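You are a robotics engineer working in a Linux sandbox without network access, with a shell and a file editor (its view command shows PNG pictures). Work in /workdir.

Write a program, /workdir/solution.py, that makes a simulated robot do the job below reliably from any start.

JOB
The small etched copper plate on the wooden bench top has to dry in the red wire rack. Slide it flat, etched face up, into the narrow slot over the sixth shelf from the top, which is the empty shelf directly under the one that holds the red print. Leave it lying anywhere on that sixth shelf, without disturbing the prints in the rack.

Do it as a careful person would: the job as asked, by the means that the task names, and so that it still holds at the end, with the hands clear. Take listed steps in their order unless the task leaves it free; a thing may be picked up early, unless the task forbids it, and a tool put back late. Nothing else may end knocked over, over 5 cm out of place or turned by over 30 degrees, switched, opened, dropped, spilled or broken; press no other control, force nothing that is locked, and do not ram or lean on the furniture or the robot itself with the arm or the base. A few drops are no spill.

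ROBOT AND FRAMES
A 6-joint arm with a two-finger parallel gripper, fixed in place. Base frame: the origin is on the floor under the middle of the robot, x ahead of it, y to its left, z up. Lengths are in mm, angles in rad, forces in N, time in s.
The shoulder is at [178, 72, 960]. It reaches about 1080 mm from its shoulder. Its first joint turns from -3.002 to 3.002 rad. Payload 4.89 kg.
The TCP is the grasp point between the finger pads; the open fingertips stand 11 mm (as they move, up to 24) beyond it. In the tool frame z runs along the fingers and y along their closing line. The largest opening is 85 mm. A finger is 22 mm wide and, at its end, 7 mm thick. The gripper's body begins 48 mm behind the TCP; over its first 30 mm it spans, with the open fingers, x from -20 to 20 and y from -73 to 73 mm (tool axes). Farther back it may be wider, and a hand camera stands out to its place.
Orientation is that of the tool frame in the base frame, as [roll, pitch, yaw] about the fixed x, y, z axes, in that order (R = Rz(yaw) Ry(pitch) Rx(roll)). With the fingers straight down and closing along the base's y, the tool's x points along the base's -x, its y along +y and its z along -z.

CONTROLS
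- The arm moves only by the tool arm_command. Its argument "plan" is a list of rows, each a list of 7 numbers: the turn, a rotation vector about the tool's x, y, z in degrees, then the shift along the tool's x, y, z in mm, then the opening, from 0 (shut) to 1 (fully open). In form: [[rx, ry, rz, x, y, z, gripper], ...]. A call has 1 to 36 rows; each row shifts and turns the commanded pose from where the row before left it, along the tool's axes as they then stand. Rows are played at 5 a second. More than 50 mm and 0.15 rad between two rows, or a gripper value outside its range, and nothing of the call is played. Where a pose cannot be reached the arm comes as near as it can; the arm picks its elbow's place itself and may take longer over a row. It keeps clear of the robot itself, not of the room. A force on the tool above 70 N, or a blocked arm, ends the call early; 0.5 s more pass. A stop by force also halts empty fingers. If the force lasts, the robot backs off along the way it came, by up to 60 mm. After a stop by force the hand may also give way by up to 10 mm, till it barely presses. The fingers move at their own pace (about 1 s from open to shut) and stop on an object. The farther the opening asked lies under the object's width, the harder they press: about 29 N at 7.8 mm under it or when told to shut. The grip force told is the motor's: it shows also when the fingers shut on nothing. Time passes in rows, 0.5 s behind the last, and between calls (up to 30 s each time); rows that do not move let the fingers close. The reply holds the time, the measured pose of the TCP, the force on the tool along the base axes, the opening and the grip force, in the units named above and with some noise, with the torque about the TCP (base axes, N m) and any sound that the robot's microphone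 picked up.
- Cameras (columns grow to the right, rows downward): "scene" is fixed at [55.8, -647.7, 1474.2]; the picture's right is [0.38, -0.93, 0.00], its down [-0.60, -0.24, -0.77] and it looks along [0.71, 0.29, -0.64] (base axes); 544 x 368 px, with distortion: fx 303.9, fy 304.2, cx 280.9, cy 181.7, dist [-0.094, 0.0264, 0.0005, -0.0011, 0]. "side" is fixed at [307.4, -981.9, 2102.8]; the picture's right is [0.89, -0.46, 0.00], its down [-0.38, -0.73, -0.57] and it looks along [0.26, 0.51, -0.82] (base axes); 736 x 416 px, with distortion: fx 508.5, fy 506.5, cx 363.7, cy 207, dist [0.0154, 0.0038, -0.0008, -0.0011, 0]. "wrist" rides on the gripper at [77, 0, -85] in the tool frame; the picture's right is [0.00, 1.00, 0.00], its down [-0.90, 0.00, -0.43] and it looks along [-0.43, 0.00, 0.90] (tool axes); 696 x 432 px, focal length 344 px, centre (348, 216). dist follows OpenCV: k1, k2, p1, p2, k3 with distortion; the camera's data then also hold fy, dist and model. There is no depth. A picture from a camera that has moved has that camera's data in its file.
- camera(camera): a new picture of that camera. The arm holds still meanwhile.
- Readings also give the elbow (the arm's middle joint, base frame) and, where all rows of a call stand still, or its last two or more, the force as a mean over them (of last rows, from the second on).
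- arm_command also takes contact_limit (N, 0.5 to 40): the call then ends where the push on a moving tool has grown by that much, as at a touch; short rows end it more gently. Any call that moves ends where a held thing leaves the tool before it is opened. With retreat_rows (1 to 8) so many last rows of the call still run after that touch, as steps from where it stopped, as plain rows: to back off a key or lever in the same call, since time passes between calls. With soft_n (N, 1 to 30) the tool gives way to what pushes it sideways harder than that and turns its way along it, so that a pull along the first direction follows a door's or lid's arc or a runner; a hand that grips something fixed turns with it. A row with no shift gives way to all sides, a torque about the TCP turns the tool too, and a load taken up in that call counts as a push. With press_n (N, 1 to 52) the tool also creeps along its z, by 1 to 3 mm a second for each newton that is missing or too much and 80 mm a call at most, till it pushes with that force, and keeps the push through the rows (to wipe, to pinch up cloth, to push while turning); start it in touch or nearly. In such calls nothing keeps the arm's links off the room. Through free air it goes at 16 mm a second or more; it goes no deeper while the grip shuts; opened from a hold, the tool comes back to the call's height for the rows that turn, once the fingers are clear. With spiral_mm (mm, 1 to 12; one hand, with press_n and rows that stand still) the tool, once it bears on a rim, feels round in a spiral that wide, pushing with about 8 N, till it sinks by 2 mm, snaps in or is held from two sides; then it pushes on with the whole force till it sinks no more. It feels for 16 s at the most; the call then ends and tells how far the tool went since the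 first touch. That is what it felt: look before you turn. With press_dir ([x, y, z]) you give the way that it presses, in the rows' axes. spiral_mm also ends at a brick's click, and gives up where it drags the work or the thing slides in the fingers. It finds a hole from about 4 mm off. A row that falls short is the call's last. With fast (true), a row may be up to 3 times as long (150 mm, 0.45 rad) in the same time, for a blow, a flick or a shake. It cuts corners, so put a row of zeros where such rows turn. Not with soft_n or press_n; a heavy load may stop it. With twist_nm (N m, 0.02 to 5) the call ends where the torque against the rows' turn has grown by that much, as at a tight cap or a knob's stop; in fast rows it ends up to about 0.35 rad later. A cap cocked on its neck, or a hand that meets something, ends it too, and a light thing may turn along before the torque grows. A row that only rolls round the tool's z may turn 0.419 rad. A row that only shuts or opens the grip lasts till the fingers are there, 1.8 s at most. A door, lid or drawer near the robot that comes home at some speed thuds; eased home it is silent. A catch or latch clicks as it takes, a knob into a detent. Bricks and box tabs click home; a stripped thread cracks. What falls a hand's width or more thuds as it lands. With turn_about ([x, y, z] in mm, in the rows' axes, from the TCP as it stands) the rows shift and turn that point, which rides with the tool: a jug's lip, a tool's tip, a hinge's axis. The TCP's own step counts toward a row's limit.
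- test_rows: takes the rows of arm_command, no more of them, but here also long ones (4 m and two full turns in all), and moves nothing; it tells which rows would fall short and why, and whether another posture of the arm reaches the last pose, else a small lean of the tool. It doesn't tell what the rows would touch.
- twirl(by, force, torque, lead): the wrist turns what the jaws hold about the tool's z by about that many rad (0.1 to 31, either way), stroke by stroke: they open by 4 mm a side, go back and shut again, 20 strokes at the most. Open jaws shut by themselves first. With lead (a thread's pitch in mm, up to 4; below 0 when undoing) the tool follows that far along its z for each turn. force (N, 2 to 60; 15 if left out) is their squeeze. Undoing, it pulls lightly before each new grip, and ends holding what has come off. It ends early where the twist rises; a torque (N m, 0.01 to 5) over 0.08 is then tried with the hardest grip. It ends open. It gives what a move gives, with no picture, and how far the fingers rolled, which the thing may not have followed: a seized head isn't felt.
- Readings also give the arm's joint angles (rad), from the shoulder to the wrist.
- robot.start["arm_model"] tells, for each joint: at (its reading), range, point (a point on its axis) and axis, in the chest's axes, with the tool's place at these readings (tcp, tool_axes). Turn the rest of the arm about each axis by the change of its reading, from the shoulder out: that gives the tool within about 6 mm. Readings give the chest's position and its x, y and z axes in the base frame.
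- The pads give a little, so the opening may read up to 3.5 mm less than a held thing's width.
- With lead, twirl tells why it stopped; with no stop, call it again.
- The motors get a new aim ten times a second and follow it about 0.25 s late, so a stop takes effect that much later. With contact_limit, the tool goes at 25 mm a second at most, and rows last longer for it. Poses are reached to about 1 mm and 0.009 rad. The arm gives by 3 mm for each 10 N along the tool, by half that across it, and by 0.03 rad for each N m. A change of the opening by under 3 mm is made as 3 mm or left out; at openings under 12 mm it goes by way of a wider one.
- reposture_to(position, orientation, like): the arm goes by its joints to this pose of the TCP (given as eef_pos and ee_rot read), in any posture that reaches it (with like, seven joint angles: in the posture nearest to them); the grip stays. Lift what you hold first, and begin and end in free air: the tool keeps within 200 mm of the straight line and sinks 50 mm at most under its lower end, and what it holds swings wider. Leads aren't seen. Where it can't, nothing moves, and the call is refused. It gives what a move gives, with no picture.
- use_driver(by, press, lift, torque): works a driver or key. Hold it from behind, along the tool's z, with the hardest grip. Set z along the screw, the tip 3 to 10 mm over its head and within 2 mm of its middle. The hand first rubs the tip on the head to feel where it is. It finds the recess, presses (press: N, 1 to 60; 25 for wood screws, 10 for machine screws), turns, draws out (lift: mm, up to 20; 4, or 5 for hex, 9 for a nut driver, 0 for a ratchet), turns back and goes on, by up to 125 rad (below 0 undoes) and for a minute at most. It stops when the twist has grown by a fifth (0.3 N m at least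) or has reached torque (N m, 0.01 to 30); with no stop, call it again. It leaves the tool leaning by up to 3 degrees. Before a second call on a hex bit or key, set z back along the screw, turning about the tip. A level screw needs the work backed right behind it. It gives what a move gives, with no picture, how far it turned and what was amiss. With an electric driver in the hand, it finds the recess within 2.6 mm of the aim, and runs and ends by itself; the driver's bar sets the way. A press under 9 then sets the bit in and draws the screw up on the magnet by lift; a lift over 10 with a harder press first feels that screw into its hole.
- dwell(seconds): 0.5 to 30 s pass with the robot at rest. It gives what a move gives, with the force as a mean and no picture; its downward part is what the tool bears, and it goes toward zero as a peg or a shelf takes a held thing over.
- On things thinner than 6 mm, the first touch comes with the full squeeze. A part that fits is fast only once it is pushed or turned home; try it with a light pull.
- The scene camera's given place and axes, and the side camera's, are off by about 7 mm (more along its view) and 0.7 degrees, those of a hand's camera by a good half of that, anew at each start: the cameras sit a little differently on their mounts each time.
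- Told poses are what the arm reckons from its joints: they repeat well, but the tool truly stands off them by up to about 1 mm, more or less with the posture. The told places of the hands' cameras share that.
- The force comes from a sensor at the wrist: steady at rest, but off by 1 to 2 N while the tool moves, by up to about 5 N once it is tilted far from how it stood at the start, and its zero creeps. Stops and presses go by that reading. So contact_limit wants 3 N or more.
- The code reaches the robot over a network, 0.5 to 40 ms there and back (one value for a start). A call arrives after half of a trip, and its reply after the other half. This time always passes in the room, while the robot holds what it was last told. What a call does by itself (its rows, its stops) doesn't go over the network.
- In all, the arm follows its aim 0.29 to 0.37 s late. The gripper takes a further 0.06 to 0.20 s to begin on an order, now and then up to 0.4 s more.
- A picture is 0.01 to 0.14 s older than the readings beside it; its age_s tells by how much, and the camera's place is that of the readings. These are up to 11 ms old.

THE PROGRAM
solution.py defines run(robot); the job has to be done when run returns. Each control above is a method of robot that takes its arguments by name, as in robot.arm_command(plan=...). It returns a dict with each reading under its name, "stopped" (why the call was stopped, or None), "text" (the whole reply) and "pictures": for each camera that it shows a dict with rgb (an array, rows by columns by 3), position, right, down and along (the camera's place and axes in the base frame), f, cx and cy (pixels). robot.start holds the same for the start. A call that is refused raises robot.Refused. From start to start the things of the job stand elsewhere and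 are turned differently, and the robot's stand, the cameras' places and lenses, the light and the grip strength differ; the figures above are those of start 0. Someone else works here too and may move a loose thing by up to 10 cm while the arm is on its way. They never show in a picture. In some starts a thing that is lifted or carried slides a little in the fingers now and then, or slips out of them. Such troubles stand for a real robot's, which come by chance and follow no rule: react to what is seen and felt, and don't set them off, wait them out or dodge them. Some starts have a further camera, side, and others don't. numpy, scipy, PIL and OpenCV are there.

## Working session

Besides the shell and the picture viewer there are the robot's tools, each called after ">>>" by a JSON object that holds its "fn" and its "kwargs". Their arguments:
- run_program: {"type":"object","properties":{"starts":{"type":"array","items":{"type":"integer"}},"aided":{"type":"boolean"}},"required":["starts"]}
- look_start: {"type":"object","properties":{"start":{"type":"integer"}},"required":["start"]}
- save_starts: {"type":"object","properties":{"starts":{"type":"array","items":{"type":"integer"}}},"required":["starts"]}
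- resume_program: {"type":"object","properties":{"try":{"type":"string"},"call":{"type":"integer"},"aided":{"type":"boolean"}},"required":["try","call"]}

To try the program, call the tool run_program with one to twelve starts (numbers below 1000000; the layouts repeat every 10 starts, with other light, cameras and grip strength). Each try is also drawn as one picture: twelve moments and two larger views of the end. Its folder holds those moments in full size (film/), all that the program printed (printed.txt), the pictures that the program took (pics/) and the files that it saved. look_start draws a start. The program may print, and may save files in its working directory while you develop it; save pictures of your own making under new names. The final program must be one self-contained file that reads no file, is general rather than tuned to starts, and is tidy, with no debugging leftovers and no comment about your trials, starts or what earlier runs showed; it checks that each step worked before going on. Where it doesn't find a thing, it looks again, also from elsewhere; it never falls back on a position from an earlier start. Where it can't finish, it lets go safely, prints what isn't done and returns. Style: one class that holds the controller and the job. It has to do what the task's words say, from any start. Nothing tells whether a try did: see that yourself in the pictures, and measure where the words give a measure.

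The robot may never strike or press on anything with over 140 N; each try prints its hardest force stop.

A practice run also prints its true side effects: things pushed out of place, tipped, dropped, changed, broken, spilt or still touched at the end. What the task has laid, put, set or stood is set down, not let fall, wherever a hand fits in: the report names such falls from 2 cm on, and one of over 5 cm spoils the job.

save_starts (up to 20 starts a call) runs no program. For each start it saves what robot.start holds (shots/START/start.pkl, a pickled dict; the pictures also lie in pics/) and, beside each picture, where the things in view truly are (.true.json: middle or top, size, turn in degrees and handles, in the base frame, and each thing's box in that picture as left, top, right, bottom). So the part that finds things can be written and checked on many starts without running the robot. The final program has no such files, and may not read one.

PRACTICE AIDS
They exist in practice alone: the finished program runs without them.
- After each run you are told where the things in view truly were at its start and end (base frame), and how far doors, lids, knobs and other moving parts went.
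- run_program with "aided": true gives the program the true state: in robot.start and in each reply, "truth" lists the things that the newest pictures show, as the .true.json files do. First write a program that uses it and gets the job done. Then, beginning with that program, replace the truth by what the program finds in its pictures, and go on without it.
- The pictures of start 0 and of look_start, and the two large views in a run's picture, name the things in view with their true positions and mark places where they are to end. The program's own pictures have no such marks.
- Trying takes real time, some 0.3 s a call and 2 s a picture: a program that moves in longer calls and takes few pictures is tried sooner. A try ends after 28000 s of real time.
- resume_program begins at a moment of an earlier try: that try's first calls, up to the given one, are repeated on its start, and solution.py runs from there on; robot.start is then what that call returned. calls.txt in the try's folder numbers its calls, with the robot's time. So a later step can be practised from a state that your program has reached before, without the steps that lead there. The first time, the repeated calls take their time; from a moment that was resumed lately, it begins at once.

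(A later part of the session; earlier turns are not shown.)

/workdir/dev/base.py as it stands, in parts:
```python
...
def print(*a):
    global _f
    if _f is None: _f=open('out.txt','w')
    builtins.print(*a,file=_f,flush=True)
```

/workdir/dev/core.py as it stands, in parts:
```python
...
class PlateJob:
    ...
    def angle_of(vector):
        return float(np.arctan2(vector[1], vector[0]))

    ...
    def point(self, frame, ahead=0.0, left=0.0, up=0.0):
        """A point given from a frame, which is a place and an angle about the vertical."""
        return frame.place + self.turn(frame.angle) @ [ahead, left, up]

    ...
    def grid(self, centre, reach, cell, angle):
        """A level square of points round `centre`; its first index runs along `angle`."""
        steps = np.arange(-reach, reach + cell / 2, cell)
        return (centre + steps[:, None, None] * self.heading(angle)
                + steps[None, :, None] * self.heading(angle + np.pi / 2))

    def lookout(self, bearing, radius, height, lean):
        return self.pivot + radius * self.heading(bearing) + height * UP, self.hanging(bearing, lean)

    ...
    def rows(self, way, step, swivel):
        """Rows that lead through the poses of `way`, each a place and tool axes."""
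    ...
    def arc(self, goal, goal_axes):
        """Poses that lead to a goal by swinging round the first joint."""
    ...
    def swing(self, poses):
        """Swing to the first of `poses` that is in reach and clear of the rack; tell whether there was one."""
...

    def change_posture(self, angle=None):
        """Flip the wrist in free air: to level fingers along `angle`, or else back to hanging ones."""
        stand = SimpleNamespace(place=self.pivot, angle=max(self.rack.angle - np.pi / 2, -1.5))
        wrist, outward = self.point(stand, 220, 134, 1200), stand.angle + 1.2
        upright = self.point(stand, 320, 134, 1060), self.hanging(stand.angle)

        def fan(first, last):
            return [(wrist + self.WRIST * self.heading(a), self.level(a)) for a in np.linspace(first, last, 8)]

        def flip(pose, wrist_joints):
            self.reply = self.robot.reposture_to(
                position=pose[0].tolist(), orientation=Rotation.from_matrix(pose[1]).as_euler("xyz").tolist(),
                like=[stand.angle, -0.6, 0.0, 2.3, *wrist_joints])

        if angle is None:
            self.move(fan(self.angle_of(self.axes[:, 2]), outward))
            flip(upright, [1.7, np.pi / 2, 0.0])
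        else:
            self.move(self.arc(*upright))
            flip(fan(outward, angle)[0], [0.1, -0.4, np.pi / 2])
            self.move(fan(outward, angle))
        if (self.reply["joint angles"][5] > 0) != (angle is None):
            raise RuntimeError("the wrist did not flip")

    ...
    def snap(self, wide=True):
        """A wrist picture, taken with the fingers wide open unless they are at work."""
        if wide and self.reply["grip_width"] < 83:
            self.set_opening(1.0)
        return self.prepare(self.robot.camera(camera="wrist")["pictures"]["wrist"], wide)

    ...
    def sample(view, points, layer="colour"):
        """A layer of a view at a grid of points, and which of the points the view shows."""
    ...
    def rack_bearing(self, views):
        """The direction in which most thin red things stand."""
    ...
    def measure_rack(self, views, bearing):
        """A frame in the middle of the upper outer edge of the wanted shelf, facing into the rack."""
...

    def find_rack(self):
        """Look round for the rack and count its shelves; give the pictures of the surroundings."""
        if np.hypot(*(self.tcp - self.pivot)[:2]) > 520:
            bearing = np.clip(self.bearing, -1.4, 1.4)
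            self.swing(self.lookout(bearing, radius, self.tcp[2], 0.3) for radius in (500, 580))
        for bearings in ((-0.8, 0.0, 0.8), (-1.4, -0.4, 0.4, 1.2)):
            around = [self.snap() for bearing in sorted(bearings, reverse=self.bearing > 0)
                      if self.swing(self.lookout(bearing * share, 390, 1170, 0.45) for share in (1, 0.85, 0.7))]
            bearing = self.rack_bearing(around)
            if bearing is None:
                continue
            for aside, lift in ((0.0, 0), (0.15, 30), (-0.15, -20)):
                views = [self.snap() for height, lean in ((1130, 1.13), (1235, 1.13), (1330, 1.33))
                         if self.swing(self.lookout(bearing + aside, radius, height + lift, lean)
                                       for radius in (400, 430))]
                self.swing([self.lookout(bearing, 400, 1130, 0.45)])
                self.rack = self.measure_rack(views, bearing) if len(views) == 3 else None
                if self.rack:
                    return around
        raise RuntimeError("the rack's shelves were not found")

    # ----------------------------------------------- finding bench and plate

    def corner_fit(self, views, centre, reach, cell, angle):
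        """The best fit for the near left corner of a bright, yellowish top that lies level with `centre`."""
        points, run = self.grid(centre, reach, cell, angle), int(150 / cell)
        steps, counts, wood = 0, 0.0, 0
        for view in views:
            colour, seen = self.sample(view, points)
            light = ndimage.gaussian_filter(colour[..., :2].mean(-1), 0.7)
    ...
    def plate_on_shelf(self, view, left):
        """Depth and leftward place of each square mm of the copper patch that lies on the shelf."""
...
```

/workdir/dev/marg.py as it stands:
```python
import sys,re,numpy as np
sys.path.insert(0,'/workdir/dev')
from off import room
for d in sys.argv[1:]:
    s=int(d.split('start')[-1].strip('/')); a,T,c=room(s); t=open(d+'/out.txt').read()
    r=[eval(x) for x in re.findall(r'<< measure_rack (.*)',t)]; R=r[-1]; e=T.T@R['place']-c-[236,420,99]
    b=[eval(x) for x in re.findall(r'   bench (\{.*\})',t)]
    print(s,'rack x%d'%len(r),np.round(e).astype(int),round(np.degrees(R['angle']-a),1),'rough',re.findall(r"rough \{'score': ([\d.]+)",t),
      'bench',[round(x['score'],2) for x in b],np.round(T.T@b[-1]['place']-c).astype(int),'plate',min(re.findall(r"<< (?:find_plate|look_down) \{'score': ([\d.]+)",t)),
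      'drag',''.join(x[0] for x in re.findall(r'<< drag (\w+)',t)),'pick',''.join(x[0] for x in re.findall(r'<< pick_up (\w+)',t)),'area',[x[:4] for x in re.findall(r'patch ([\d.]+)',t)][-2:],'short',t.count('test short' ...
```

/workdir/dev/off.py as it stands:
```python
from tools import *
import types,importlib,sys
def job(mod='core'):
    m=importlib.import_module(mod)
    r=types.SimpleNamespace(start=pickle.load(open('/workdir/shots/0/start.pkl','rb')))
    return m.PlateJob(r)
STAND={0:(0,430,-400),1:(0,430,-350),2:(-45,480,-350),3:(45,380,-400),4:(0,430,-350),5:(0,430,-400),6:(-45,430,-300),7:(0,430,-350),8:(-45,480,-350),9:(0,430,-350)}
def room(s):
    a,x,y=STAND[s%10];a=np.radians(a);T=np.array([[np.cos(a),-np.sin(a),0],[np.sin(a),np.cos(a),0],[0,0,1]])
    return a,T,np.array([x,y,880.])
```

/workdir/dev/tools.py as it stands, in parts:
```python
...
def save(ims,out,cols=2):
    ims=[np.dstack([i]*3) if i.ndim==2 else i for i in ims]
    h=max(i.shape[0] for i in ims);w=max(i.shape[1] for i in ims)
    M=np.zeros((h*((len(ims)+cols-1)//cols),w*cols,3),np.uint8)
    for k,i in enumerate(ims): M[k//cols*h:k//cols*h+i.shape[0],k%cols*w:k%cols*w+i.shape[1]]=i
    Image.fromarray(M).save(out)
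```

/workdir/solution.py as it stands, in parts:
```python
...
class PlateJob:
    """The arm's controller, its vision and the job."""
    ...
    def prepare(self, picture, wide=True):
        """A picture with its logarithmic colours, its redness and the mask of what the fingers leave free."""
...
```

```bash
cd /workdir; python - <<'E'
from PIL import Image
d='runs/020_start211109/pics/'
ims=[Image.open(d+n+'_wrist.png').convert('RGB') for n in ('062','069','104','127')]
w,h=ims[0].size; o=Image.new('RGB',(2*w,2*h))
for i,m in enumerate(ims): o.paste(m,((i%2)*w,(i//2)*h))
o.save('dev/pics/retry211109.png')
E
python - <<'E'
import sys,json,numpy as np
sys.path.insert(0,'/workdir/dev'); sys.path.insert(0,'/workdir')
from PIL import Image
from off import room
import solution as S
from types import SimpleNamespace
d='/workdir/runs/020_start109998/pics/'
j=S.PlateJob(SimpleNamespace(start={'arm_model':{'point':[[60,0,0]]}}))
def load(n):
    v=json.load(open(d+n+'_wrist.json')); v['rgb']=np.array(Image.open(d+n+'_wrist.png').convert('RGB')); return v
print(list(load('010').keys()))
try:
    V=[j.prepare({**load(n),'position':np.array(load(n)['position'])}) for n in ('010','013','017','020','023','030','034')]
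    for n,v in zip(('010','013','017','020','023','030','034'),V): print(n,np.round(v['position']),np.round(v['along'],2))
except Exception as e: print(e)
E
```

```text
['position', 'right', 'down', 'along', 'f', 'cx', 'cy', 'age_s', 'rgb']
010 [ 342.    0. 1213.] [ 0.78  0.   -0.63]
013 [ 258.  204. 1213.] [ 0.54  0.56 -0.63]
017 [ 319. -133. 1096.] [ 0.89 -0.45  0.  ]
020 [ 318. -132. 1202.] [ 0.89 -0.46  0.  ]
023 [ 325. -137. 1275.] [ 0.87 -0.45  0.2 ]
030 [  85. -422. 1188.] [ 0.05 -0.67 -0.74]
034 [  78. -646. 1270.] [-0.01 -0.47 -0.88]
```

View /workdir/dev/pics/retry211109.png

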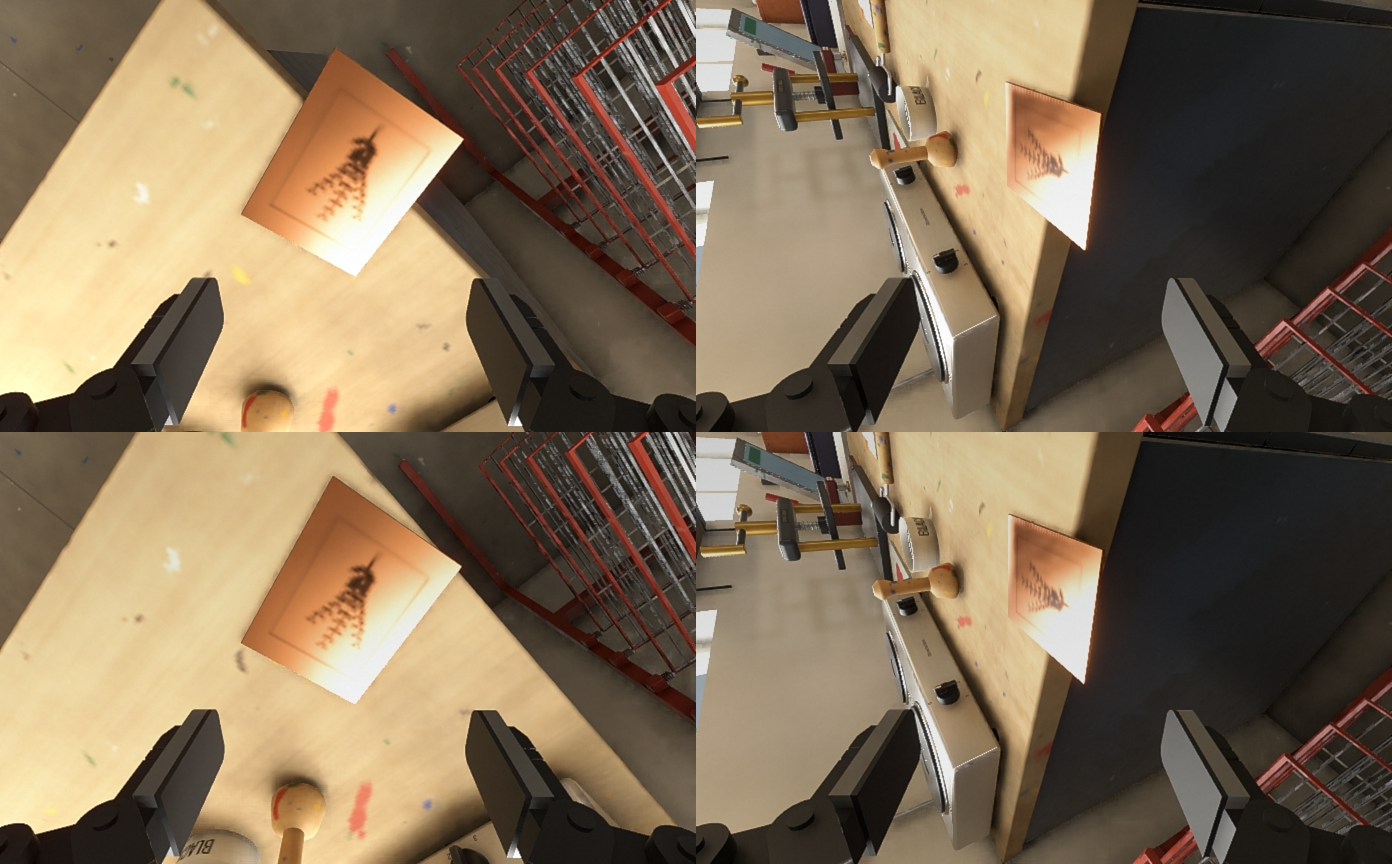

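```bash
cd /workdir; cp solution.py dev/final.py; cat > solution.py <<'E'
def run(robot):
    s = robot.start
    print(s["time"], s["eef_pos"], s["ee_rot"], s["grip_width"], s["contact_force"], s["stopped"])
    r = robot.camera(camera="wrist")
    print([(t["centre"], t["yaw"]) for t in r.get("truth") or [] if t["name"] == "etched plate"])
E
```

```text
(no output)
```

>>> {"fn": "resume_program", "kwargs": {"try": "020_start211109", "call": 59, "aided": true}}

```text
start 211109: the program ran to its end; ended at 69 s after 1 calls; force stops 0; side effects: none; picture: runs/021_start211109/film.png
truly, at the start (base frame, mm): etched plate middle [622.0, -414.0, 881.0], turned -168.0 degrees; drying rack sixth leaf top top [870.0, 70.0, 979.0], turned -90.0 degrees; mounted print middle [830.0, 72.0, 1150.0], turned -87.0 degrees; mounted print middle [830.0, 4.0, 1320.0], turned -88.0 degrees; mounted print middle [830.0, -6.0, 1065.0], turned -83.0 degrees; drying rack third leaf middle [878.0, 70.0, 1230.0], turned to -0.0 degrees (shut 0.0, open 40.0); drying rack fourth leaf middle [878.0, 70.0, 1145.0], turned to -0.0 degrees (shut 0.0, open 40.0); drying rack second leaf middle [878.0, 70.0, 1315.0], turned to -0.0 degrees (shut 0.0, open 40.0); drying rack fifth leaf middle [878.0, 70.0, 1060.0], turned to -0.0 degrees (shut 0.0, open 40.0); drying rack first leaf middle [878.0, 70.0, 1400.0], turned to -0.0 degrees (shut 0.0, open 40.0); drying rack sixth leaf middle [878.0, 70.0, 975.0], turned to -0.0 degrees (shut 0.0, open 40.0); mounted print middle [830.0, 121.0, 895.0], turned -96.0 degrees
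truly, at the end (base frame, mm): etched plate middle [590.0, -420.0, 881.0], turned -167.0 degrees; drying rack sixth leaf top top [870.0, 70.0, 979.0], turned -90.0 degrees; ink dauber middle [690.0, -582.0, 934.0], turned -90.0 degrees; left hot plate heat dial middle [824.0, -505.0, 923.0], turned to 210.0 degrees (shut 210.0, open 0.0); mounted print middle [830.0, -6.0, 1065.0], turned -83.0 degrees
truly, parts that move: drying rack third leaf turns from 0 (shut) to 40 (open) degrees: -0 at the start, -0 to -0 on the way, -0 at the end; drying rack fourth leaf turns from 0 (shut) to 40 (open) degrees: -0 at the start, -0 to -0 on the way, -0 at the end; drying rack second leaf turns from 0 (shut) to 40 (open) degrees: -0 at the start, -0 to -0 on the way, -0 at the end; drying rack fifth leaf turns from 0 (shut) to 40 (open) degrees: -0 at the start, -0 to -0 on the way, -0 at the end; drying rack first leaf turns from 0 (shut) to 40 (open) degrees: -0 at the start, -0 to -0 on the way, -0 at the end; drying rack sixth leaf turns from 0 (shut) to 40 (open) degrees: -0 at the start, -0 to -0 on the way, -0 at the end; left hot plate heat dial turns from 210 (shut) to 0 (open) degrees: 210 at the start, 210 to 210 on the way, 210 at the end; right hot plate heat dial turns from 210 (shut) to 0 (open) degrees: 210 at the start, 210 to 210 on the way, 210 at the end
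68.9 [538.1, -231.7, 882.5] [-1.571, -0.004, -2.835] 25.6 [2.2, -3.6, 5.1] None
[([590.0, -420.0, 881.0], -167.0)]
```

>>> {"fn": "resume_program", "kwargs": {"try": "020_start211109", "call": 60, "aided": true}}

```text
start 211109: the program ran to its end; ended at 71 s after 1 calls; force stops 0; side effects: none; picture: runs/022_start211109/film.png
truly, at the start (base frame, mm): etched plate middle [622.0, -414.0, 881.0], turned -168.0 degrees; drying rack sixth leaf top top [870.0, 70.0, 979.0], turned -90.0 degrees; mounted print middle [830.0, 72.0, 1150.0], turned -87.0 degrees; mounted print middle [830.0, 4.0, 1320.0], turned -88.0 degrees; mounted print middle [830.0, -6.0, 1065.0], turned -83.0 degrees; drying rack third leaf middle [878.0, 70.0, 1230.0], turned to -0.0 degrees (shut 0.0, open 40.0); drying rack fourth leaf middle [878.0, 70.0, 1145.0], turned to -0.0 degrees (shut 0.0, open 40.0); drying rack second leaf middle [878.0, 70.0, 1315.0], turned to -0.0 degrees (shut 0.0, open 40.0); drying rack fifth leaf middle [878.0, 70.0, 1060.0], turned to -0.0 degrees (shut 0.0, open 40.0); drying rack first leaf middle [878.0, 70.0, 1400.0], turned to -0.0 degrees (shut 0.0, open 40.0); drying rack sixth leaf middle [878.0, 70.0, 975.0], turned to -0.0 degrees (shut 0.0, open 40.0); mounted print middle [830.0, 121.0, 895.0], turned -96.0 degrees
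truly, at the end (base frame, mm): etched plate middle [590.0, -420.0, 881.0], turned -167.0 degrees; drying rack sixth leaf top top [870.0, 70.0, 979.0], turned -90.0 degrees; ink dauber middle [690.0, -582.0, 934.0], turned -90.0 degrees; left hot plate heat dial middle [824.0, -505.0, 923.0], turned to 210.0 degrees (shut 210.0, open 0.0); black ink pot middle [690.0, -702.0, 900.0], turned -90.0 degrees; mounted print middle [830.0, -6.0, 1065.0], turned -83.0 degrees
truly, parts that move: drying rack third leaf turns from 0 (shut) to 40 (open) degrees: -0 at the start, -0 to -0 on the way, -0 at the end; drying rack fourth leaf turns from 0 (shut) to 40 (open) degrees: -0 at the start, -0 to -0 on the way, -0 at the end; drying rack second leaf turns from 0 (shut) to 40 (open) degrees: -0 at the start, -0 to -0 on the way, -0 at the end; drying rack fifth leaf turns from 0 (shut) to 40 (open) degrees: -0 at the start, -0 to -0 on the way, -0 at the end; drying rack first leaf turns from 0 (shut) to 40 (open) degrees: -0 at the start, -0 to -0 on the way, -0 at the end; drying rack sixth leaf turns from 0 (shut) to 40 (open) degrees: -0 at the start, -0 to -0 on the way, -0 at the end; left hot plate heat dial turns from 210 (shut) to 0 (open) degrees: 210 at the start, 210 to 210 on the way, 210 at the end
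70.8 [563.4, -308.2, 882.0] [-1.569, 0.003, -2.842] 25.6 [1.5, -2.2, 5.4] None
[([590.0, -420.0, 881.0], -167.0)]
```

>>> {"fn": "resume_program", "kwargs": {"try": "020_start211109", "call": 61, "aided": true}}

```text
start 211109: the program ran to its end; ended at 74 s after 1 calls; force stops 0; side effects: none; picture: runs/023_start211109/film.png
truly, at the start (base frame, mm): etched plate middle [622.0, -414.0, 881.0], turned -168.0 degrees; drying rack sixth leaf top top [870.0, 70.0, 979.0], turned -90.0 degrees; mounted print middle [830.0, 72.0, 1150.0], turned -87.0 degrees; mounted print middle [830.0, 4.0, 1320.0], turned -88.0 degrees; mounted print middle [830.0, -6.0, 1065.0], turned -83.0 degrees; drying rack third leaf middle [878.0, 70.0, 1230.0], turned to -0.0 degrees (shut 0.0, open 40.0); drying rack fourth leaf middle [878.0, 70.0, 1145.0], turned to -0.0 degrees (shut 0.0, open 40.0); drying rack second leaf middle [878.0, 70.0, 1315.0], turned to -0.0 degrees (shut 0.0, open 40.0); drying rack fifth leaf middle [878.0, 70.0, 1060.0], turned to -0.0 degrees (shut 0.0, open 40.0); drying rack first leaf middle [878.0, 70.0, 1400.0], turned to -0.0 degrees (shut 0.0, open 40.0); drying rack sixth leaf middle [878.0, 70.0, 975.0], turned to -0.0 degrees (shut 0.0, open 40.0); mounted print middle [830.0, 121.0, 895.0], turned -96.0 degrees
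truly, at the end (base frame, mm): etched plate middle [590.0, -420.0, 881.0], turned -167.0 degrees; drying rack sixth leaf top top [870.0, 70.0, 979.0], turned -90.0 degrees; ink dauber middle [690.0, -582.0, 934.0], turned -90.0 degrees; left hot plate heat dial middle [824.0, -505.0, 923.0], turned to 210.0 degrees (shut 210.0, open 0.0); black ink pot middle [690.0, -702.0, 900.0], turned -90.0 degrees; print bench proofs drawer middle [730.0, -702.0, 711.0], slid to 0.0 (shut 0.0, open 466.0)
truly, parts that move: drying rack third leaf turns from 0 (shut) to 40 (open) degrees: -0 at the start, -0 to -0 on the way, -0 at the end; drying rack fourth leaf turns from 0 (shut) to 40 (open) degrees: -0 at the start, -0 to -0 on the way, -0 at the end; drying rack second leaf turns from 0 (shut) to 40 (open) degrees: -0 at the start, -0 to -0 on the way, -0 at the end; drying rack fifth leaf turns from 0 (shut) to 40 (open) degrees: -0 at the start, -0 to -0 on the way, -0 at the end; drying rack first leaf turns from 0 (shut) to 40 (open) degrees: -0 at the start, -0 to -0 on the way, -0 at the end; drying rack sixth leaf turns from 0 (shut) to 40 (open) degrees: -0 at the start, -0 to -0 on the way, -0 at the end; left hot plate heat dial turns from 210 (shut) to 0 (open) degrees: 210 at the start, 210 to 210 on the way, 210 at the end; print bench proofs drawer slides from 0 (shut) to 466 (open) mm: 0 at the start, 0 to 0 on the way, 0 at the end
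73.5 [568.1, -323.3, 881.5] [-1.569, 0.002, -2.842] 25.6 [1.1, -2.9, 5.7] stopped in row 11: the force on the tool changed by as much as was asked; the commanded pose now lies on the row's line, as far along as the tool got
[([590.0, -420.0, 881.0], -167.0)]
```

```bash
cd /workdir; cp dev/final.py solution.py; cmp solution.py dev/core.py && echo restored; ls -d runs/02[1-9]*
```

```text
restored
runs/021_start211109
runs/022_start211109
runs/023_start211109
```

```bash
cd /workdir; cat > dev/t_rk.py <<'E'
import sys,json,glob,numpy as np
sys.path.insert(0,'/workdir/dev')
from PIL import Image
from off import room
import core as S
from types import SimpleNamespace
j=S.PlateJob(SimpleNamespace(start={'arm_model':{'point':[[60,0,0]]}}))
def load(f):
    v=json.load(open(f)); v['rgb']=np.array(Image.open(f.replace('.json','.png')).convert('RGB')); v['position']=np.array(v['position']); return v
def rackviews(d):
    fs=[f for f in sorted(glob.glob(d+'/pics/*_wrist.json')) if not f.endswith('000_wrist.json')][:8]
    V=[load(f) for f in fs]; return [j.prepare(v) for v in V if v['along'][2]>-0.1][:3]
if __name__=='__main__':
  for d in sys.argv[1:]:
    V=rackviews(d); s=int(d.split('start')[-1]); a,T,c=room(s)
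    b=j.angle_of(V[0]['along']); R=j.measure_rack(V,b)
    print(s,np.round(T.T@R.place-c-[236,420,99]),'width',R.width,'ang %.1f'%np.degrees(R.angle-a),'bearing %.2f'%b, 'true %.2f'%j.angle_of(T@(c+[236,420,0])-j.pivot))
E
python dev/t_rk.py runs/020_* runs/019_*
```

```text
109998 [ 8. 58. -3.] width 426.0 ang -0.2 bearing -0.47 true -0.74
21110 [-1.  4.  2.] width 540.0 ang -0.8 bearing 0.03 true 0.03
211109 [-0.  6.  0.] width 540.0 ang -0.8 bearing 0.06 true 0.12
32221 [ 8.  3. -7.] width 540.0 ang -0.8 bearing 0.07 true 0.12
322213 [10. -1. -7.] width 528.0 ang -0.0 bearing 0.81 true 0.89
43332 [-5. -3. -3.] width 540.0 ang -0.6 bearing -0.73 true -0.74
433326 [-6.  0.  0.] width 534.0 ang 0.0 bearing -0.68 true -0.66
54443 [ -2. -10.  -2.] width 516.0 ang -0.2 bearing 0.81 true 0.89
65554 [ 1. -6. -6.] width 540.0 ang -0.5 bearing 0.05 true 0.12
76665 [-7. -2. -3.] width 534.0 ang -0.5 bearing 0.01 true 0.03
87776 [  6.   3. -10.] width 540.0 ang -0.6 bearing -0.68 true -0.66
98887 [-0.  2.  4.] width 534.0 ang -0.9 bearing 0.05 true 0.12
10109 [ 3.  4. -5.] width 540.0 ang -0.5 bearing 0.07 true 0.12
1210 [3. 6. 0.] width 540.0 ang 0.1 bearing 0.03 true 0.03
2321 [8. 3. 2.] width 534.0 ang -0.6 bearing 0.06 true 0.12
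3432 [22. -2. -1.] width 540.0 ang -0.7 bearing -0.72 true -0.74
4543 [ 9. -0.  3.] width 522.0 ang -0.0 bearing 0.81 true 0.89
5654 [ 1. 10. -2.] width 540.0 ang -0.2 bearing 0.07 true 0.12
6765 [-7. -6.  2.] width 540.0 ang -0.8 bearing 0.01 true 0.03
7876 [ 3. -3. -4.] width 534.0 ang -0.1 bearing -0.68 true -0.66
8987 [3. 3. 0.] width 540.0 ang -0.8 bearing 0.06 true 0.12
9098 [ 2. -0.  1.] width 540.0 ang -0.2 bearing -0.72 true -0.74
```

```bash
cd /workdir; head -12 runs/020_start109998/calls.txt; cat runs/020_start109998/pics/000_wrist.json | tr -d ' \n'; echo; cat > solution.py <<'E'
E
cat dev/core.py > solution.py; cat >> solution.py <<'E'


def run(robot):
    j = PlateJob(robot)
    print(j.tcp, robot.start["ee_rot"], robot.start["joint angles"], j.bearing)
    for b in (-0.8, -0.68, 0.0):
        way = j.arc(*j.lookout(b, 390, 1170, 0.45))
        print(b, len(way), robot.test_rows(plan=j.rows(way, np.inf, np.inf))["text"][:420])
E
```

```text
1 0.1 s test_rows
2 0.1 s test_rows
3 0.1 s test_rows
4 0.1 s test_rows
5 0.1 s test_rows
6 0.1 s test_rows
7 7.9 s arm_command
8 9.3 s arm_command
9 9.3 s camera
10 9.3 s test_rows
11 11.5 s arm_command
12 11.5 s camera
{"position":[-306.2,-741.0,1223.6],"right":[0.0001,1.0,0.001],"down":[0.9032,-0.0005,0.4292],"along":[0.4292,0.0008,-0.9032],"f":343.5,"cx":348.0,"cy":216.0,"age_s":0.032}
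```

>>> {"fn": "resume_program", "kwargs": {"try": "020_start109998", "call": 1}}

```text
start 109998: the program ran to its end; ended at 0 s after 3 calls; force stops 0; side effects: none; picture: runs/024_start109998/film.png
truly, at the start (base frame, mm): etched plate middle [10.0, -847.0, 881.0], turned -133.0 degrees; ink dauber middle [43.0, -1003.0, 934.0], turned -135.0 degrees
truly, at the end (base frame, mm): etched plate middle [10.0, -847.0, 881.0], turned -133.0 degrees; ink dauber middle [43.0, -1003.0, 934.0], turned -135.0 degrees
[-228.8 -741.1 1138.9] [3.142, 0.0, 3.141] [-2.112, 0.843, 0.0, 0.367, 1.21, 1.571, -2.112] -1.9423841665905106
-0.8 12 would fall short: row 1, 2, 3, 4, 5, 6, 7, 8, 9, 10, 11, 12 (row 1: the arm would meet the robot's body; short by 60.0 mm and 0.052 rad; another posture of the arm reaches the last pose)
-0.68 13 would fall short: row 1, 2, 3, 4, 5, 6, 7, 8, 9, 10, 11, 12, 13 (row 1: the arm would meet the robot's body; short by 56.0 mm and 0.052 rad; another posture of the arm reaches the last pose)
0.0 20 every row is in reach
```

```bash
cd /workdir; cp dev/final.py solution.py; cmp solution.py dev/core.py && echo restored
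```

```text
restored
```

```bash
cd /workdir; python - <<'E'
import glob,json,numpy as np,re
seen={}
for f in glob.glob('runs/*/pics/000_wrist.json')+glob.glob('shots/*/pics/*wrist.json'):
    if 'true' in f: continue
    m=re.search(r'start(\d+)',f) or re.search(r'shots/(\d+)',f); s=int(m[1])
    if f.startswith('runs/') and f[5:8] in('021','022','023','024','005','006','007','013','014'): continue
    v=json.load(open(f)); p=np.array(v['position'])+[77,0,-85]-[60,0,0]
    seen[s]=(np.arctan2(p[1],p[0]),np.hypot(p[0],p[1]),p[2])
for k in range(10):
    A=np.array([v for s,v in seen.items() if s%10==k]); print(k,len(A),'bearing',A[:,0].min().round(2),A[:,0].max().round(2),'radius',A[:,1].min().round(),A[:,1].max().round(),'z',A[:,2].min().round(),A[:,2].max().round())
print(sorted([(round(float(v[0]),2),round(v[1]),round(v[2]),s) for s,v in seen.items() if abs(v[0])>1.45]))
print(sorted([(round(v[1]),round(float(v[0]),2),s) for s,v in seen.items() if v[1]>640]))
E
```

```text
0 11 bearing -1.22 0.38 radius 414.0 515.0 z 1179.0 1260.0
1 11 bearing -1.23 0.32 radius 393.0 515.0 z 1161.0 1267.0
2 10 bearing -1.86 -0.28 radius 399.0 791.0 z 1138.0 1258.0
3 13 bearing -0.51 1.23 radius 396.0 507.0 z 1163.0 1265.0
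4 10 bearing -1.0 0.36 radius 393.0 509.0 z 1160.0 1261.0
5 12 bearing -1.12 0.43 radius 401.0 510.0 z 1164.0 1260.0
6 13 bearing -1.86 -0.61 radius 434.0 790.0 z 1138.0 1238.0
7 11 bearing -1.18 0.46 radius 406.0 535.0 z 1167.0 1267.0
8 10 bearing -1.95 -0.37 radius 418.0 797.0 z 1138.0 1267.0
9 10 bearing -1.04 0.59 radius 388.0 513.0 z 1160.0 1255.0
[(-1.95, 797, 1138, 18), (-1.94, 795, 1139, 109998), (-1.86, 790, 1138, 56), (-1.86, 791, 1138, 62), (-1.84, 789, 1138, 2), (-1.83, 789, 1139, 52), (-1.8, 787, 1138, 6), (-1.66, 561, 1138, 66), (-1.64, 476, 1196, 68), (-1.61, 442, 1196, 433326), (-1.6, 524, 1139, 76), (-1.59, 472, 1200, 12), (-1.55, 557, 1238, 7876)]
[(787, -1.8, 6), (789, -1.84, 2), (789, -1.83, 52), (790, -1.86, 56), (791, -1.86, 62), (795, -1.94, 109998), (797, -1.95, 18)]
```

```bash
cd /workdir; python - <<'E'
p='dev/core.py'; s=open(p).read()
i=s.index("    def find_rack(self):"); k=s.index("    # ----------------------------------------------- finding bench and plate")
s=s[:i]+'''    def survey_rack(self, bearing, lift):
        """Measure the rack from three heights, looking along `bearing`; None if that fails."""
        views = [self.snap() for height, lean in ((1130, 1.13), (1235, 1.13), (1330, 1.33))
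                 if self.swing(self.lookout(bearing, radius, height + lift, lean) for radius in (400, 430))]
        self.swing([self.lookout(bearing, 400, 1130, 0.45)])
        return self.measure_rack(views, bearing) if len(views) == 3 else None

    def find_rack(self):
        """Look round for the rack and count its shelves; give the pictures of the surroundings."""
        self.draw_in()
        for bearings in ((-0.8, 0.0, 0.8), (-1.4, -0.4, 0.4, 1.2)):
            around = [self.snap() for bearing in sorted(bearings, reverse=self.bearing > 0)
                      if self.swing(self.lookout(bearing * share, 390, 1170, 0.45) for share in (1, 0.85, 0.7))]
            aim = bearing = self.rack_bearing(around)
            if bearing is None:
                continue
            for lift, aside in ((0, 0.15), (30, -0.15), (-20, 0.0), (10, 0.0)):
                rack = self.survey_rack(aim, lift)
                next_aim = self.angle_of(rack.place - self.pivot) if rack else bearing + aside
                # Both ends of the rack are in the pictures only if these were aimed near its middle.
                if rack and abs(next_aim - aim) < 0.14:
                    self.rack = rack
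                    return around
                aim = next_aim
        raise RuntimeError("the rack's shelves were not found")

'''+s[k:]
a="    def change_posture(self, angle=None):"
s=s.replace(a,'''    def draw_in(self):
        """Bring the hand in from far out; where the robot's body is in the way, turn to the front first."""
        for _ in range(4):
            arm, turn = self.tcp - self.pivot, self.turn(-0.1 * self.bearing)
            near = [self.lookout(np.clip(self.bearing, -1.4, 1.4), radius, arm[2], 0.3) for radius in (500, 580)]
            if np.hypot(*arm[:2]) < 520 or self.swing(near):
                return
            self.swing([(self.pivot + turn @ arm, turn @ self.axes)])

'''+a)
open(p,'w').write(s)
E
awk 'length>120{print FNR": "length}' dev/core.py; cat dev/core.py dev/hook.py > solution.py; python -c "import ast;ast.parse(open('solution.py').read())"
cat > dev/far.py <<'E'
import glob,json,numpy as np,re,sys
for f in sorted(glob.glob('shots/*/pics/*wrist.json')):
    s=int(re.search(r'shots/(\d+)',f)[1])
    if s<1000: continue
    v=json.load(open(f)); p=np.array(v['position'])+[77,0,-85]-[60,0,0]
    print(s,round(float(np.arctan2(p[1],p[0])),2),round(np.hypot(p[0],p[1])),round(p[2]),end=' | ')
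E
```

```text
(no output)
```

>>> {"fn": "run_program", "kwargs": {"starts": [109998,18], "aided": false}}

```text
start 109998: the program ran to its end; ended at 248 s after 187 calls; force stops 0; side effects: none; picture: runs/025_start109998/film.png
truly, at the start (base frame, mm): etched plate middle [10.0, -847.0, 881.0], turned -133.0 degrees; ink dauber middle [43.0, -1003.0, 934.0], turned -135.0 degrees
truly, at the end (base frame, mm): etched plate middle [651.0, -493.0, 980.0], turned -57.0 degrees; drying rack sixth leaf top top [700.0, -601.0, 979.0], turned -135.0 degrees; mounted print middle [617.0, -627.0, 1065.0], turned -128.0 degrees; mounted print middle [673.0, -572.0, 1150.0], turned -132.0 degrees; mounted print middle [708.0, -537.0, 895.0], turned -141.0 degrees; drying rack fifth leaf middle [706.0, -607.0, 1060.0], turned to -0.0 degrees (shut 0.0, open 40.0); drying rack sixth leaf middle [706.0, -607.0, 975.0], turned to -0.0 degrees (shut 0.0, open 40.0); drying rack fourth leaf middle [706.0, -607.0, 1145.0], turned to -0.0 degrees (shut 0.0, open 40.0); drying rack seventh leaf middle [706.0, -607.0, 890.0], turned to -0.0 degrees (shut 0.0, open 40.0); drying rack third leaf middle [706.0, -607.0, 1230.0], turned to -0.0 degrees (shut 0.0, open 40.0); mounted print middle [624.0, -620.0, 1320.0], turned -133.0 degrees; drying rack eighth leaf middle [706.0, -607.0, 805.0], turned to -0.0 degrees (shut 0.0, open 40.0); drying rack second leaf middle [706.0, -607.0, 1315.0], turned to -0.0 degrees (shut 0.0, open 40.0)
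truly, parts that move: left hot plate heat dial turns from 210 (shut) to 0 (open) degrees: 210 at the start, 210 to 210 on the way, 210 at the end; right hot plate heat dial turns from 210 (shut) to 0 (open) degrees: 210 at the start, 210 to 210 on the way, 210 at the end; print bench proofs drawer slides from 0 (shut) to 466 (open) mm: 0 at the start, 0 to 0 on the way, 0 at the end; brayer roller turns from 0 (shut) to 360 (open) degrees: -0.5 at the start, -0.5 to -0.5 on the way, -0.5 at the end; print bench mount card drawer slides from 0 (shut) to 466 (open) mm: 0 at the start, 0 to 0 on the way, 0 at the end; drying rack third leaf turns from 0 (shut) to 40 (open) degrees: -0 at the start, -0 to -0 on the way, -0 at the end; drying rack fourth leaf turns from 0 (shut) to 40 (open) degrees: -0 at the start, -0 to -0 on the way, -0 at the end; drying rack second leaf turns from 0 (shut) to 40 (open) degrees: -0 at the start, -0 to -0 on the way, -0 at the end
The plate lies on the sixth shelf.

start 18: the program ran to its end; ended at 172 s after 122 calls; force stops 0; side effects: none; picture: runs/025_start18/film.png
truly, at the start (base frame, mm): etched plate middle [10.0, -847.0, 881.0], turned -133.0 degrees; drying rack sixth leaf top top [700.0, -601.0, 979.0], turned -135.0 degrees; ink dauber middle [43.0, -1003.0, 934.0], turned -135.0 degrees
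truly, at the end (base frame, mm): etched plate middle [643.0, -489.0, 980.0], turned -55.0 degrees; drying rack sixth leaf top top [700.0, -601.0, 979.0], turned -135.0 degrees; mounted print middle [617.0, -627.0, 1065.0], turned -128.0 degrees; mounted print middle [673.0, -572.0, 1150.0], turned -132.0 degrees; mounted print middle [708.0, -537.0, 895.0], turned -141.0 degrees; drying rack fifth leaf middle [706.0, -607.0, 1060.0], turned to -0.0 degrees (shut 0.0, open 40.0); drying rack sixth leaf middle [706.0, -607.0, 975.0], turned to -0.0 degrees (shut 0.0, open 40.0); drying rack fourth leaf middle [706.0, -607.0, 1145.0], turned to -0.0 degrees (shut 0.0, open 40.0); drying rack seventh leaf middle [706.0, -607.0, 890.0], turned to -0.0 degrees (shut 0.0, open 40.0); drying rack third leaf middle [706.0, -607.0, 1230.0], turned to -0.0 degrees (shut 0.0, open 40.0); mounted print middle [624.0, -620.0, 1320.0], turned -133.0 degrees; drying rack eighth leaf middle [706.0, -607.0, 805.0], turned to -0.0 degrees (shut 0.0, open 40.0); drying rack second leaf middle [706.0, -607.0, 1315.0], turned to -0.0 degrees (shut 0.0, open 40.0)
truly, parts that move: left hot plate heat dial turns from 210 (shut) to 0 (open) degrees: 210 at the start, 210 to 210 on the way, 210 at the end; right hot plate heat dial turns from 210 (shut) to 0 (open) degrees: 210 at the start, 210 to 210 on the way, 210 at the end; print bench proofs drawer slides from 0 (shut) to 466 (open) mm: 0 at the start, 0 to 0 on the way, 0 at the end; brayer roller turns from 0 (shut) to 360 (open) degrees: -0.5 at the start, -0.5 to -0.5 on the way, -0.5 at the end; print bench mount card drawer slides from 0 (shut) to 466 (open) mm: 0 at the start, 0 to 0 on the way, 0 at the end; drying rack third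 leaf turns from 0 (shut) to 40 (open) degrees: -0 at the start, -0 to -0 on the way, -0 at the end; drying rack fourth leaf turns from 0 (shut) to 40 (open) degrees: -0 at the start, -0 to -0 on the way, -0 at the end; drying rack second leaf turns from 0 (shut) to 40 (open) degrees: -0 at the start, -0 to -0 on the way, -0 at the end
The plate lies on the sixth shelf.
```

```bash
cd /workdir; for d in runs/025_*; do sed -n '1,/>> find_bench/p' $d/out.txt | sed 's/ F \[.*\] w/ w/' | cut -c1-150 | head -32; done; python dev/marg.py runs/025_*
```

```text
1 test short: would fall short: row 1, 2, 3, 4, 5, 6 (row 1: the arm would meet the robot's body; short by 72.0 mm and 0.209 rad; another posture of t
2 test short: would fall short: row 1, 2, 3, 4, 5, 6 (row 1: the arm would meet the robot's body; short by 63.0 mm and 0.192 rad; another posture of t
4 arm_ 4  t 1.5 p [-79.9, -783.0, 1138.4] w 85.2 0.1 q [-1.92, 0.84, 0.0, 0.37, 1.21, 1.58, -2.11]   
6 arm_ 12  t 4.5 p [144.2, -491.9, 1139.5] w 85.2 0.0 q [-1.73, -0.19, 0.0, 1.86, 1.95, 1.47, -0.31]   
8 arm_ 8  t 6.9 p [330.9, -279.6, 1169.6] w 85.2 0.0 q [-1.29, -0.57, 0.0, 2.06, 1.88, 1.37, -0.45]   
9 pic 0
11 arm_ 9  t 9.4 p [449.5, 0.6, 1170.1] w 85.2 0.1 q [-0.49, -0.58, 0.0, 2.06, 1.89, 1.37, -0.44]   
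12 pic 1
14 arm_ 8  t 11.6 p [331.4, 279.4, 1169.7] w 85.2 0.1 q [0.31, -0.58, 0.0, 2.07, 1.89, 1.37, -0.45]   
15 pic 2
<< rack_bearing -0.7211931539510882
17 arm_ 16  t 15.5 p [360.9, -264.5, 1129.4] w 85.2 0.1 q [-1.55, -0.84, 0.0, 2.65, 2.77, 0.84, -0.44]   
18 pic 3
20 arm_ 3  t 16.8 p [360.6, -263.8, 1235.0] w 85.2 0.0 q [-1.55, -0.88, 0.0, 2.38, 2.46, 0.84, -0.44]   
21 pic 4
23 arm_ 3  t 18.0 p [360.7, -264.3, 1329.7] w 85.2 0.1 q [-1.66, -0.88, 0.0, 2.28, 2.57, 0.67, -0.32]   
24 pic 5
26 arm_ 7  t 20.1 p [360.9, -264.5, 1129.8] w 85.2 0.2 q [-1.2, -0.55, 0.0, 2.16, 2.02, 1.36, -0.44]   
<< measure_rack {'place': [562.39, -462.124, 976.8], 'angle': -0.795, 'width': 534.0}
>> find_bench 
1 test short: would fall short: row 1, 2, 3, 4, 5, 6 (row 1: the arm would meet the robot's body; short by 76.0 mm and 0.209 rad; another posture of t
2 test short: would fall short: row 1, 2, 3, 4, 5, 6 (row 1: the arm would meet the robot's body; short by 67.0 mm and 0.192 rad; another posture of t
4 arm_ 4  t 1.6 p [-89.2, -782.0, 1138.9] w 85.2 0.1 q [-1.93, 0.85, 0.0, 0.36, 1.21, 1.57, -2.12]   
6 arm_ 12  t 4.8 p [144.3, -492.8, 1139.3] w 85.2 0.0 q [-1.72, -0.19, 0.0, 1.85, 1.95, 1.47, -0.31]   
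8 arm_ 8  t 7.1 p [332.7, -280.4, 1170.1] w 85.2 0.1 q [-1.28, -0.57, 0.0, 2.06, 1.89, 1.37, -0.44]   
9 pic 0
11 arm_ 8  t 9.6 p [450.1, -0.2, 1170.5] w 85.2 0.1 q [-0.49, -0.58, 0.0, 2.06, 1.9, 1.37, -0.44]   
12 pic 1
14 arm_ 9  t 12.2 p [330.4, 278.8, 1169.9] w 85.2 0.1 q [0.31, -0.58, 0.0, 2.06, 1.88, 1.36, -0.46]   
15 pic 2
<< rack_bearing -0.7282306235008773
17 arm_ 16  t 16.2 p [356.8, -266.5, 1128.8] w 85.2 0.0 q [-1.58, -0.85, 0.0, 2.65, 2.74, 0.82, -0.45]   
18 pic 3
20 arm_ 3  t 17.6 p [360.0, -265.9, 1235.2] w 85.2 0.0 q [-1.54, -0.87, 0.0, 2.38, 2.48, 0.87, -0.42]   
21 pic 4
23 arm_ 3  t 19.1 p [357.5, -265.9, 1330.2] w 85.2 0.1 q [-1.69, -0.89, 0.0, 2.28, 2.56, 0.65, -0.33]   
24 pic 5
26 arm_ 7  t 21.2 p [359.6, -266.8, 1130.7] w 85.2 0.0 q [-1.2, -0.55, 0.0, 2.16, 2.02, 1.37, -0.43]   
<< measure_rack {'place': [550.692, -453.997, 983.6], 'angle': -0.795, 'width': 528.0}
>> find_bench 
109998 rack x1 [ 8  1 -2] -0.6 rough ['0.555'] bench [0.54, 0.54] [ 1 -2 -5] plate 0.897 drag TTT pick FT area ['1.11', '1.13'] short 4 False False
18 rack x1 [-6 -2  5] -0.6 rough ['0.49'] bench [0.46] [ 1 -1  4] plate 0.937 drag T pick T area ['1.30', '1.29'] short 3 False False
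```

```bash
cd /workdir; sed -n '/<< find_plate/,$p' runs/025_start109998/out.txt | sed 's/ T \[[^]]*\]//; s/ q \[[^]]*\]//' | cut -c1-150 | sed -n '1,64p'; grep -h "patch\|felt rack" runs/025_start18/out.txt; cat dev/t_v.py | head -30
```

```text
<< find_plate {'score': 0.983, 'place': [8.696, -847.834, 878.0], 'angle': 0.81}
   bench {'score': 0.535, 'place': [92.275, -590.32, 875.0], 'angle': -0.785} 1389
>> look_down [   8.7 -847.8  878. ]
45 arm_ 3  t 41.9 p [8.1, -848.0, 1023.7] F [0.0, -0.9, 0.9] w 85.2 0.1   
46 pic 11
<< plate_in {'score': 0.927, 'place': [9.396, -847.12, 878.0], 'angle': 0.795}
<< look_down {'score': 0.927, 'place': [9.396, -847.12, 878.0], 'angle': 0.795}
>> drag  
48 arm_ 1  t 44.1 p [9.5, -847.3, 1021.8] F [-0.1, -0.2, 1.0] w 0.0 18.4   
49 arm_ 2  t 45.2 p [9.5, -847.3, 1021.8] F [-0.2, -0.5, 0.7] w 0.0 18.2   
50 arm_ 4  t 46.6 p [9.5, -846.7, 926.9] F [0.6, -0.4, 0.1] w 0.0 18.9   
51 arm_ 15 ['contact_limit'] t 48.9 p [9.6, -847.5, 907.1] F [-0.2, -0.1, 1.3] w 0.0 14.4 STOP 9  
52 arm_ 1  t 49.8 p [9.6, -847.1, 911.6] F [-0.1, 0.3, -0.6] w 0.0 18.6   
53 arm_ 10 ['contact_limit'] t 51.1 p [9.5, -847.4, 907.1] F [-0.5, -0.5, 0.6] w 0.0 14.6 STOP 4  
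54 pic 12
55 arm_ 3 ['press_n'] t 52.3 p [9.5, -847.4, 907.0] F [-0.3, 1.8, 12.4] w 0.0 14.0   
56 arm_ 36 ['press_n'] t 60.2 p [157.2, -697.8, 907.1] F [-4.4, -4.2, 10.3] w 0.0 13.6   
57 arm_ 2 ['press_n'] t 61.2 p [166.6, -690.6, 906.9] F [-4.9, -3.2, 12.9] w 0.0 14.2   
58 arm_ 6  t 63.0 p [169.2, -689.2, 1025.2] F [0.4, -0.5, -0.2] w 0.0 18.4   
<< drag True
>> look_down [ 167.2 -689.3  878. ]
60 arm_ 1  t 64.4 p [167.1, -688.9, 1023.0] F [0.6, -0.6, -0.1] w 85.2 0.0   
61 pic 13
<< plate_in {'score': 0.914, 'place': [165.425, -694.616, 878.0], 'angle': 0.795}
<< look_down {'score': 0.914, 'place': [165.425, -694.616, 878.0], 'angle': 0.795}
>> drag  [[ 165.4 -694.6  878. ]
 [ 169.  -691.1  878. ]]
63 arm_ 2  t 66.2 p [165.5, -694.9, 1021.3] F [-0.1, 0.4, -0.6] w 24.7 1.0   
64 arm_ 2  t 67.2 p [164.9, -695.1, 1021.7] F [-0.1, -0.3, -0.6] w 0.0 19.5   
65 arm_ 4  t 68.6 p [165.8, -694.7, 926.3] F [0.0, 0.0, 0.3] w 0.0 19.5   
66 arm_ 15 ['contact_limit'] t 71.0 p [165.7, -694.9, 907.1] F [-0.3, 0.0, 1.1] w 0.0 14.9 STOP 9  
67 arm_ 1  t 71.8 p [165.7, -694.7, 911.3] F [-0.7, 0.0, -0.3] w 0.0 19.7   
68 arm_ 10 ['contact_limit'] t 73.0 p [165.7, -694.6, 907.2] F [0.2, -1.2, 0.2] w 0.0 13.5 STOP 4  
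69 pic 14
70 arm_ 3 ['press_n'] t 74.3 p [165.7, -694.6, 907.1] F [0.1, 2.3, 14.0] w 0.0 13.6   
71 arm_ 3 ['press_n'] t 75.5 p [170.1, -690.3, 907.2] F [-3.8, -3.9, 11.7] w 0.0 14.2   
72 arm_ 6  t 77.3 p [170.5, -689.4, 1025.4] F [-0.7, -0.4, -0.6] w 0.0 19.1   
<< drag True
>> look_down [ 169.  -691.1  878. ]
74 arm_ 2  t 78.3 p [169.4, -691.5, 1022.9] F [0.0, -0.1, -0.2] w 55.7 0.0   
75 arm_ 2  t 79.3 p [169.4, -691.4, 1023.2] F [-0.1, -0.5, 0.1] w 85.2 0.0   
76 pic 15
<< plate_in {'score': 0.921, 'place': [168.618, -690.716, 878.0], 'angle': 0.78}
<< look_down {'score': 0.921, 'place': [168.618, -690.716, 878.0], 'angle': 0.78}
>> pick_up 
>> change_posture -2.1
77 arm_ 12  t 82.7 p [215.8, -308.1, 1058.7] F [0.8, -0.1, -0.8] w 85.2 0.0   
78 repo 0  t 85.7 p [440.1, -282.0, 1199.6] F [0.5, -0.8, -1.2] w 85.2 0.1   
79 arm_ 15  t 89.4 p [96.7, -423.5, 1199.8] F [-0.3, -1.3, 1.3] w 85.2 0.1   
80 arm_ 7  t 91.4 p [243.3, -547.4, 977.0] F [-0.4, -1.3, 1.3] w 85.2 0.1   
81 pic 16
<< plate_in {'score': 0.939, 'place': [168.293, -685.411, 883.2], 'angle': 0.78}
82 arm_ 6  t 93.5 p [234.5, -566.8, 882.6] F [-0.7, -1.4, 0.6] w 25.2 0.1   
83 arm_ 6  t 95.3 p [196.7, -637.9, 882.4] F [-0.7, -1.8, 0.5] w 25.2 0.1   
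84 arm_ 15 ['contact_limit'] t 97.6 p [189.9, -648.5, 882.8] F [-0.2, -1.3, 1.2] w 25.2 0.0 STOP 9  
85 arm_ 1  t 98.4 p [192.8, -645.1, 882.7] F [-0.5, -1.7, 0.4] w 25.2 0.0   
86 arm_ 11 ['contact_limit'] t 100.0 p [190.4, -648.6, 883.0] F [-0.1, -1.1, 0.2] w 25.2 0.0 STOP 5  
87 arm_ 1  t 100.8 p [191.4, -646.5, 882.2] F [-0.9, -1.5, 0.2] w 25.2 0.0   
88 arm_ 2  t 102.4 p [191.7, -645.7, 882.0] F [-0.8, -1.3, 0.4] w 0.0 18.3   
89 arm_ 4  t 103.8 p [191.6, -646.0, 894.8] F [0.2, -1.6, 0.3] w 0.0 18.6   
>> let_go
90 arm_ 2  t 105.2 p [191.6, -646.0, 894.9] F [-0.4, -2.1, 1.5] w 20.9 0.1   
91 arm_ 7  t 107.2 p [235.5, -561.8, 895.2] F [-1.3, -2.0, 0.8] w 20.9 0.1   
<< pick_up False
   felt rack [ 554.3 -457.7  978.7]
   patch 1.2166153846153847 [29.4 46.3] [-42.  -35.6] [106.  128.4]
   patch 1.2506153846153847 [55.6 47.4] [-10.  -30.7] [125.  124.3]
   patch 1.3028461538461538 [88.6 48.2] [ 18.  -30.6] [159.  123.4]
   patch 1.299923076923077 [95.7 46.5] [ 26.  -30.8] [162.  123.2]
import sys
from tools import *
L=pickle.load(open(sys.argv[1]+'/log.pkl','rb'))
ks=[int(k) for k in sys.argv[2:]]
save([cv2.resize(L[k]['rgb'][::-1,::-1],None,fx=.66,fy=.66,interpolation=cv2.INTER_AREA) for k in ks],'/workdir/dev/pics/v.png',3)
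```

```bash
cd /workdir; grep "<< find_plate\|<< look_down\|<< pick_up" runs/025_start109998/out.txt | cut -c1-120; cat > dev/t_area.py <<'E'
import sys,pickle,numpy as np,cv2
sys.path.insert(0,'/workdir/dev')
import core as S
from scipy import ndimage
from types import SimpleNamespace
from PIL import Image
j=S.PlateJob(SimpleNamespace(start={'arm_model':{'point':[[60,0,0]]}}))
L=[v for v in pickle.load(open(sys.argv[1]+'/log.pkl','rb')) if 'shelf' in v]
out=[]
for v in L[-3:]:
    r,left=v['shelf']; j.rack=SimpleNamespace(**r); view=j.prepare(v)
    pts=j.grid(j.point(j.rack,60,left),170,1,j.rack.angle)
    col,seen=j.sample(view,pts); im=np.clip(np.exp(col)-8,0,255).astype(np.uint8)
    p=j.plate_on_shelf(view,left); m=np.zeros(seen.shape,np.uint8)
    m[np.clip(np.round(p[:,0]+110).astype(int),0,340),np.clip(np.round(p[:,1]-left+170).astype(int),0,340)]=1
    cs,_=cv2.findContours(m,cv2.RETR_EXTERNAL,cv2.CHAIN_APPROX_NONE); im=np.ascontiguousarray(np.clip(im*1.6,0,255).astype(np.uint8)); cv2.drawContours(im,cs,-1,(0,255,0),1); out.append(im[::-1,::-1])
Image.fromarray(np.hstack(out)).save('/workdir/dev/pics/area.png')
E
python dev/t_area.py runs/025_start18
```

```text
<< find_plate {'score': 0.983, 'place': [8.696, -847.834, 878.0], 'angle': 0.81}
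<< look_down {'score': 0.927, 'place': [9.396, -847.12, 878.0], 'angle': 0.795}
<< look_down {'score': 0.914, 'place': [165.425, -694.616, 878.0], 'angle': 0.795}
<< look_down {'score': 0.921, 'place': [168.618, -690.716, 878.0], 'angle': 0.78}
<< pick_up False
<< find_plate {'score': 0.999, 'place': [112.769, -687.106, 878.0], 'angle': 0.78}
<< look_down {'score': 0.897, 'place': [114.89, -687.118, 878.0], 'angle': 0.78}
<< look_down {'score': 0.921, 'place': [141.06, -664.542, 878.0], 'angle': 0.765}
<< pick_up True
```

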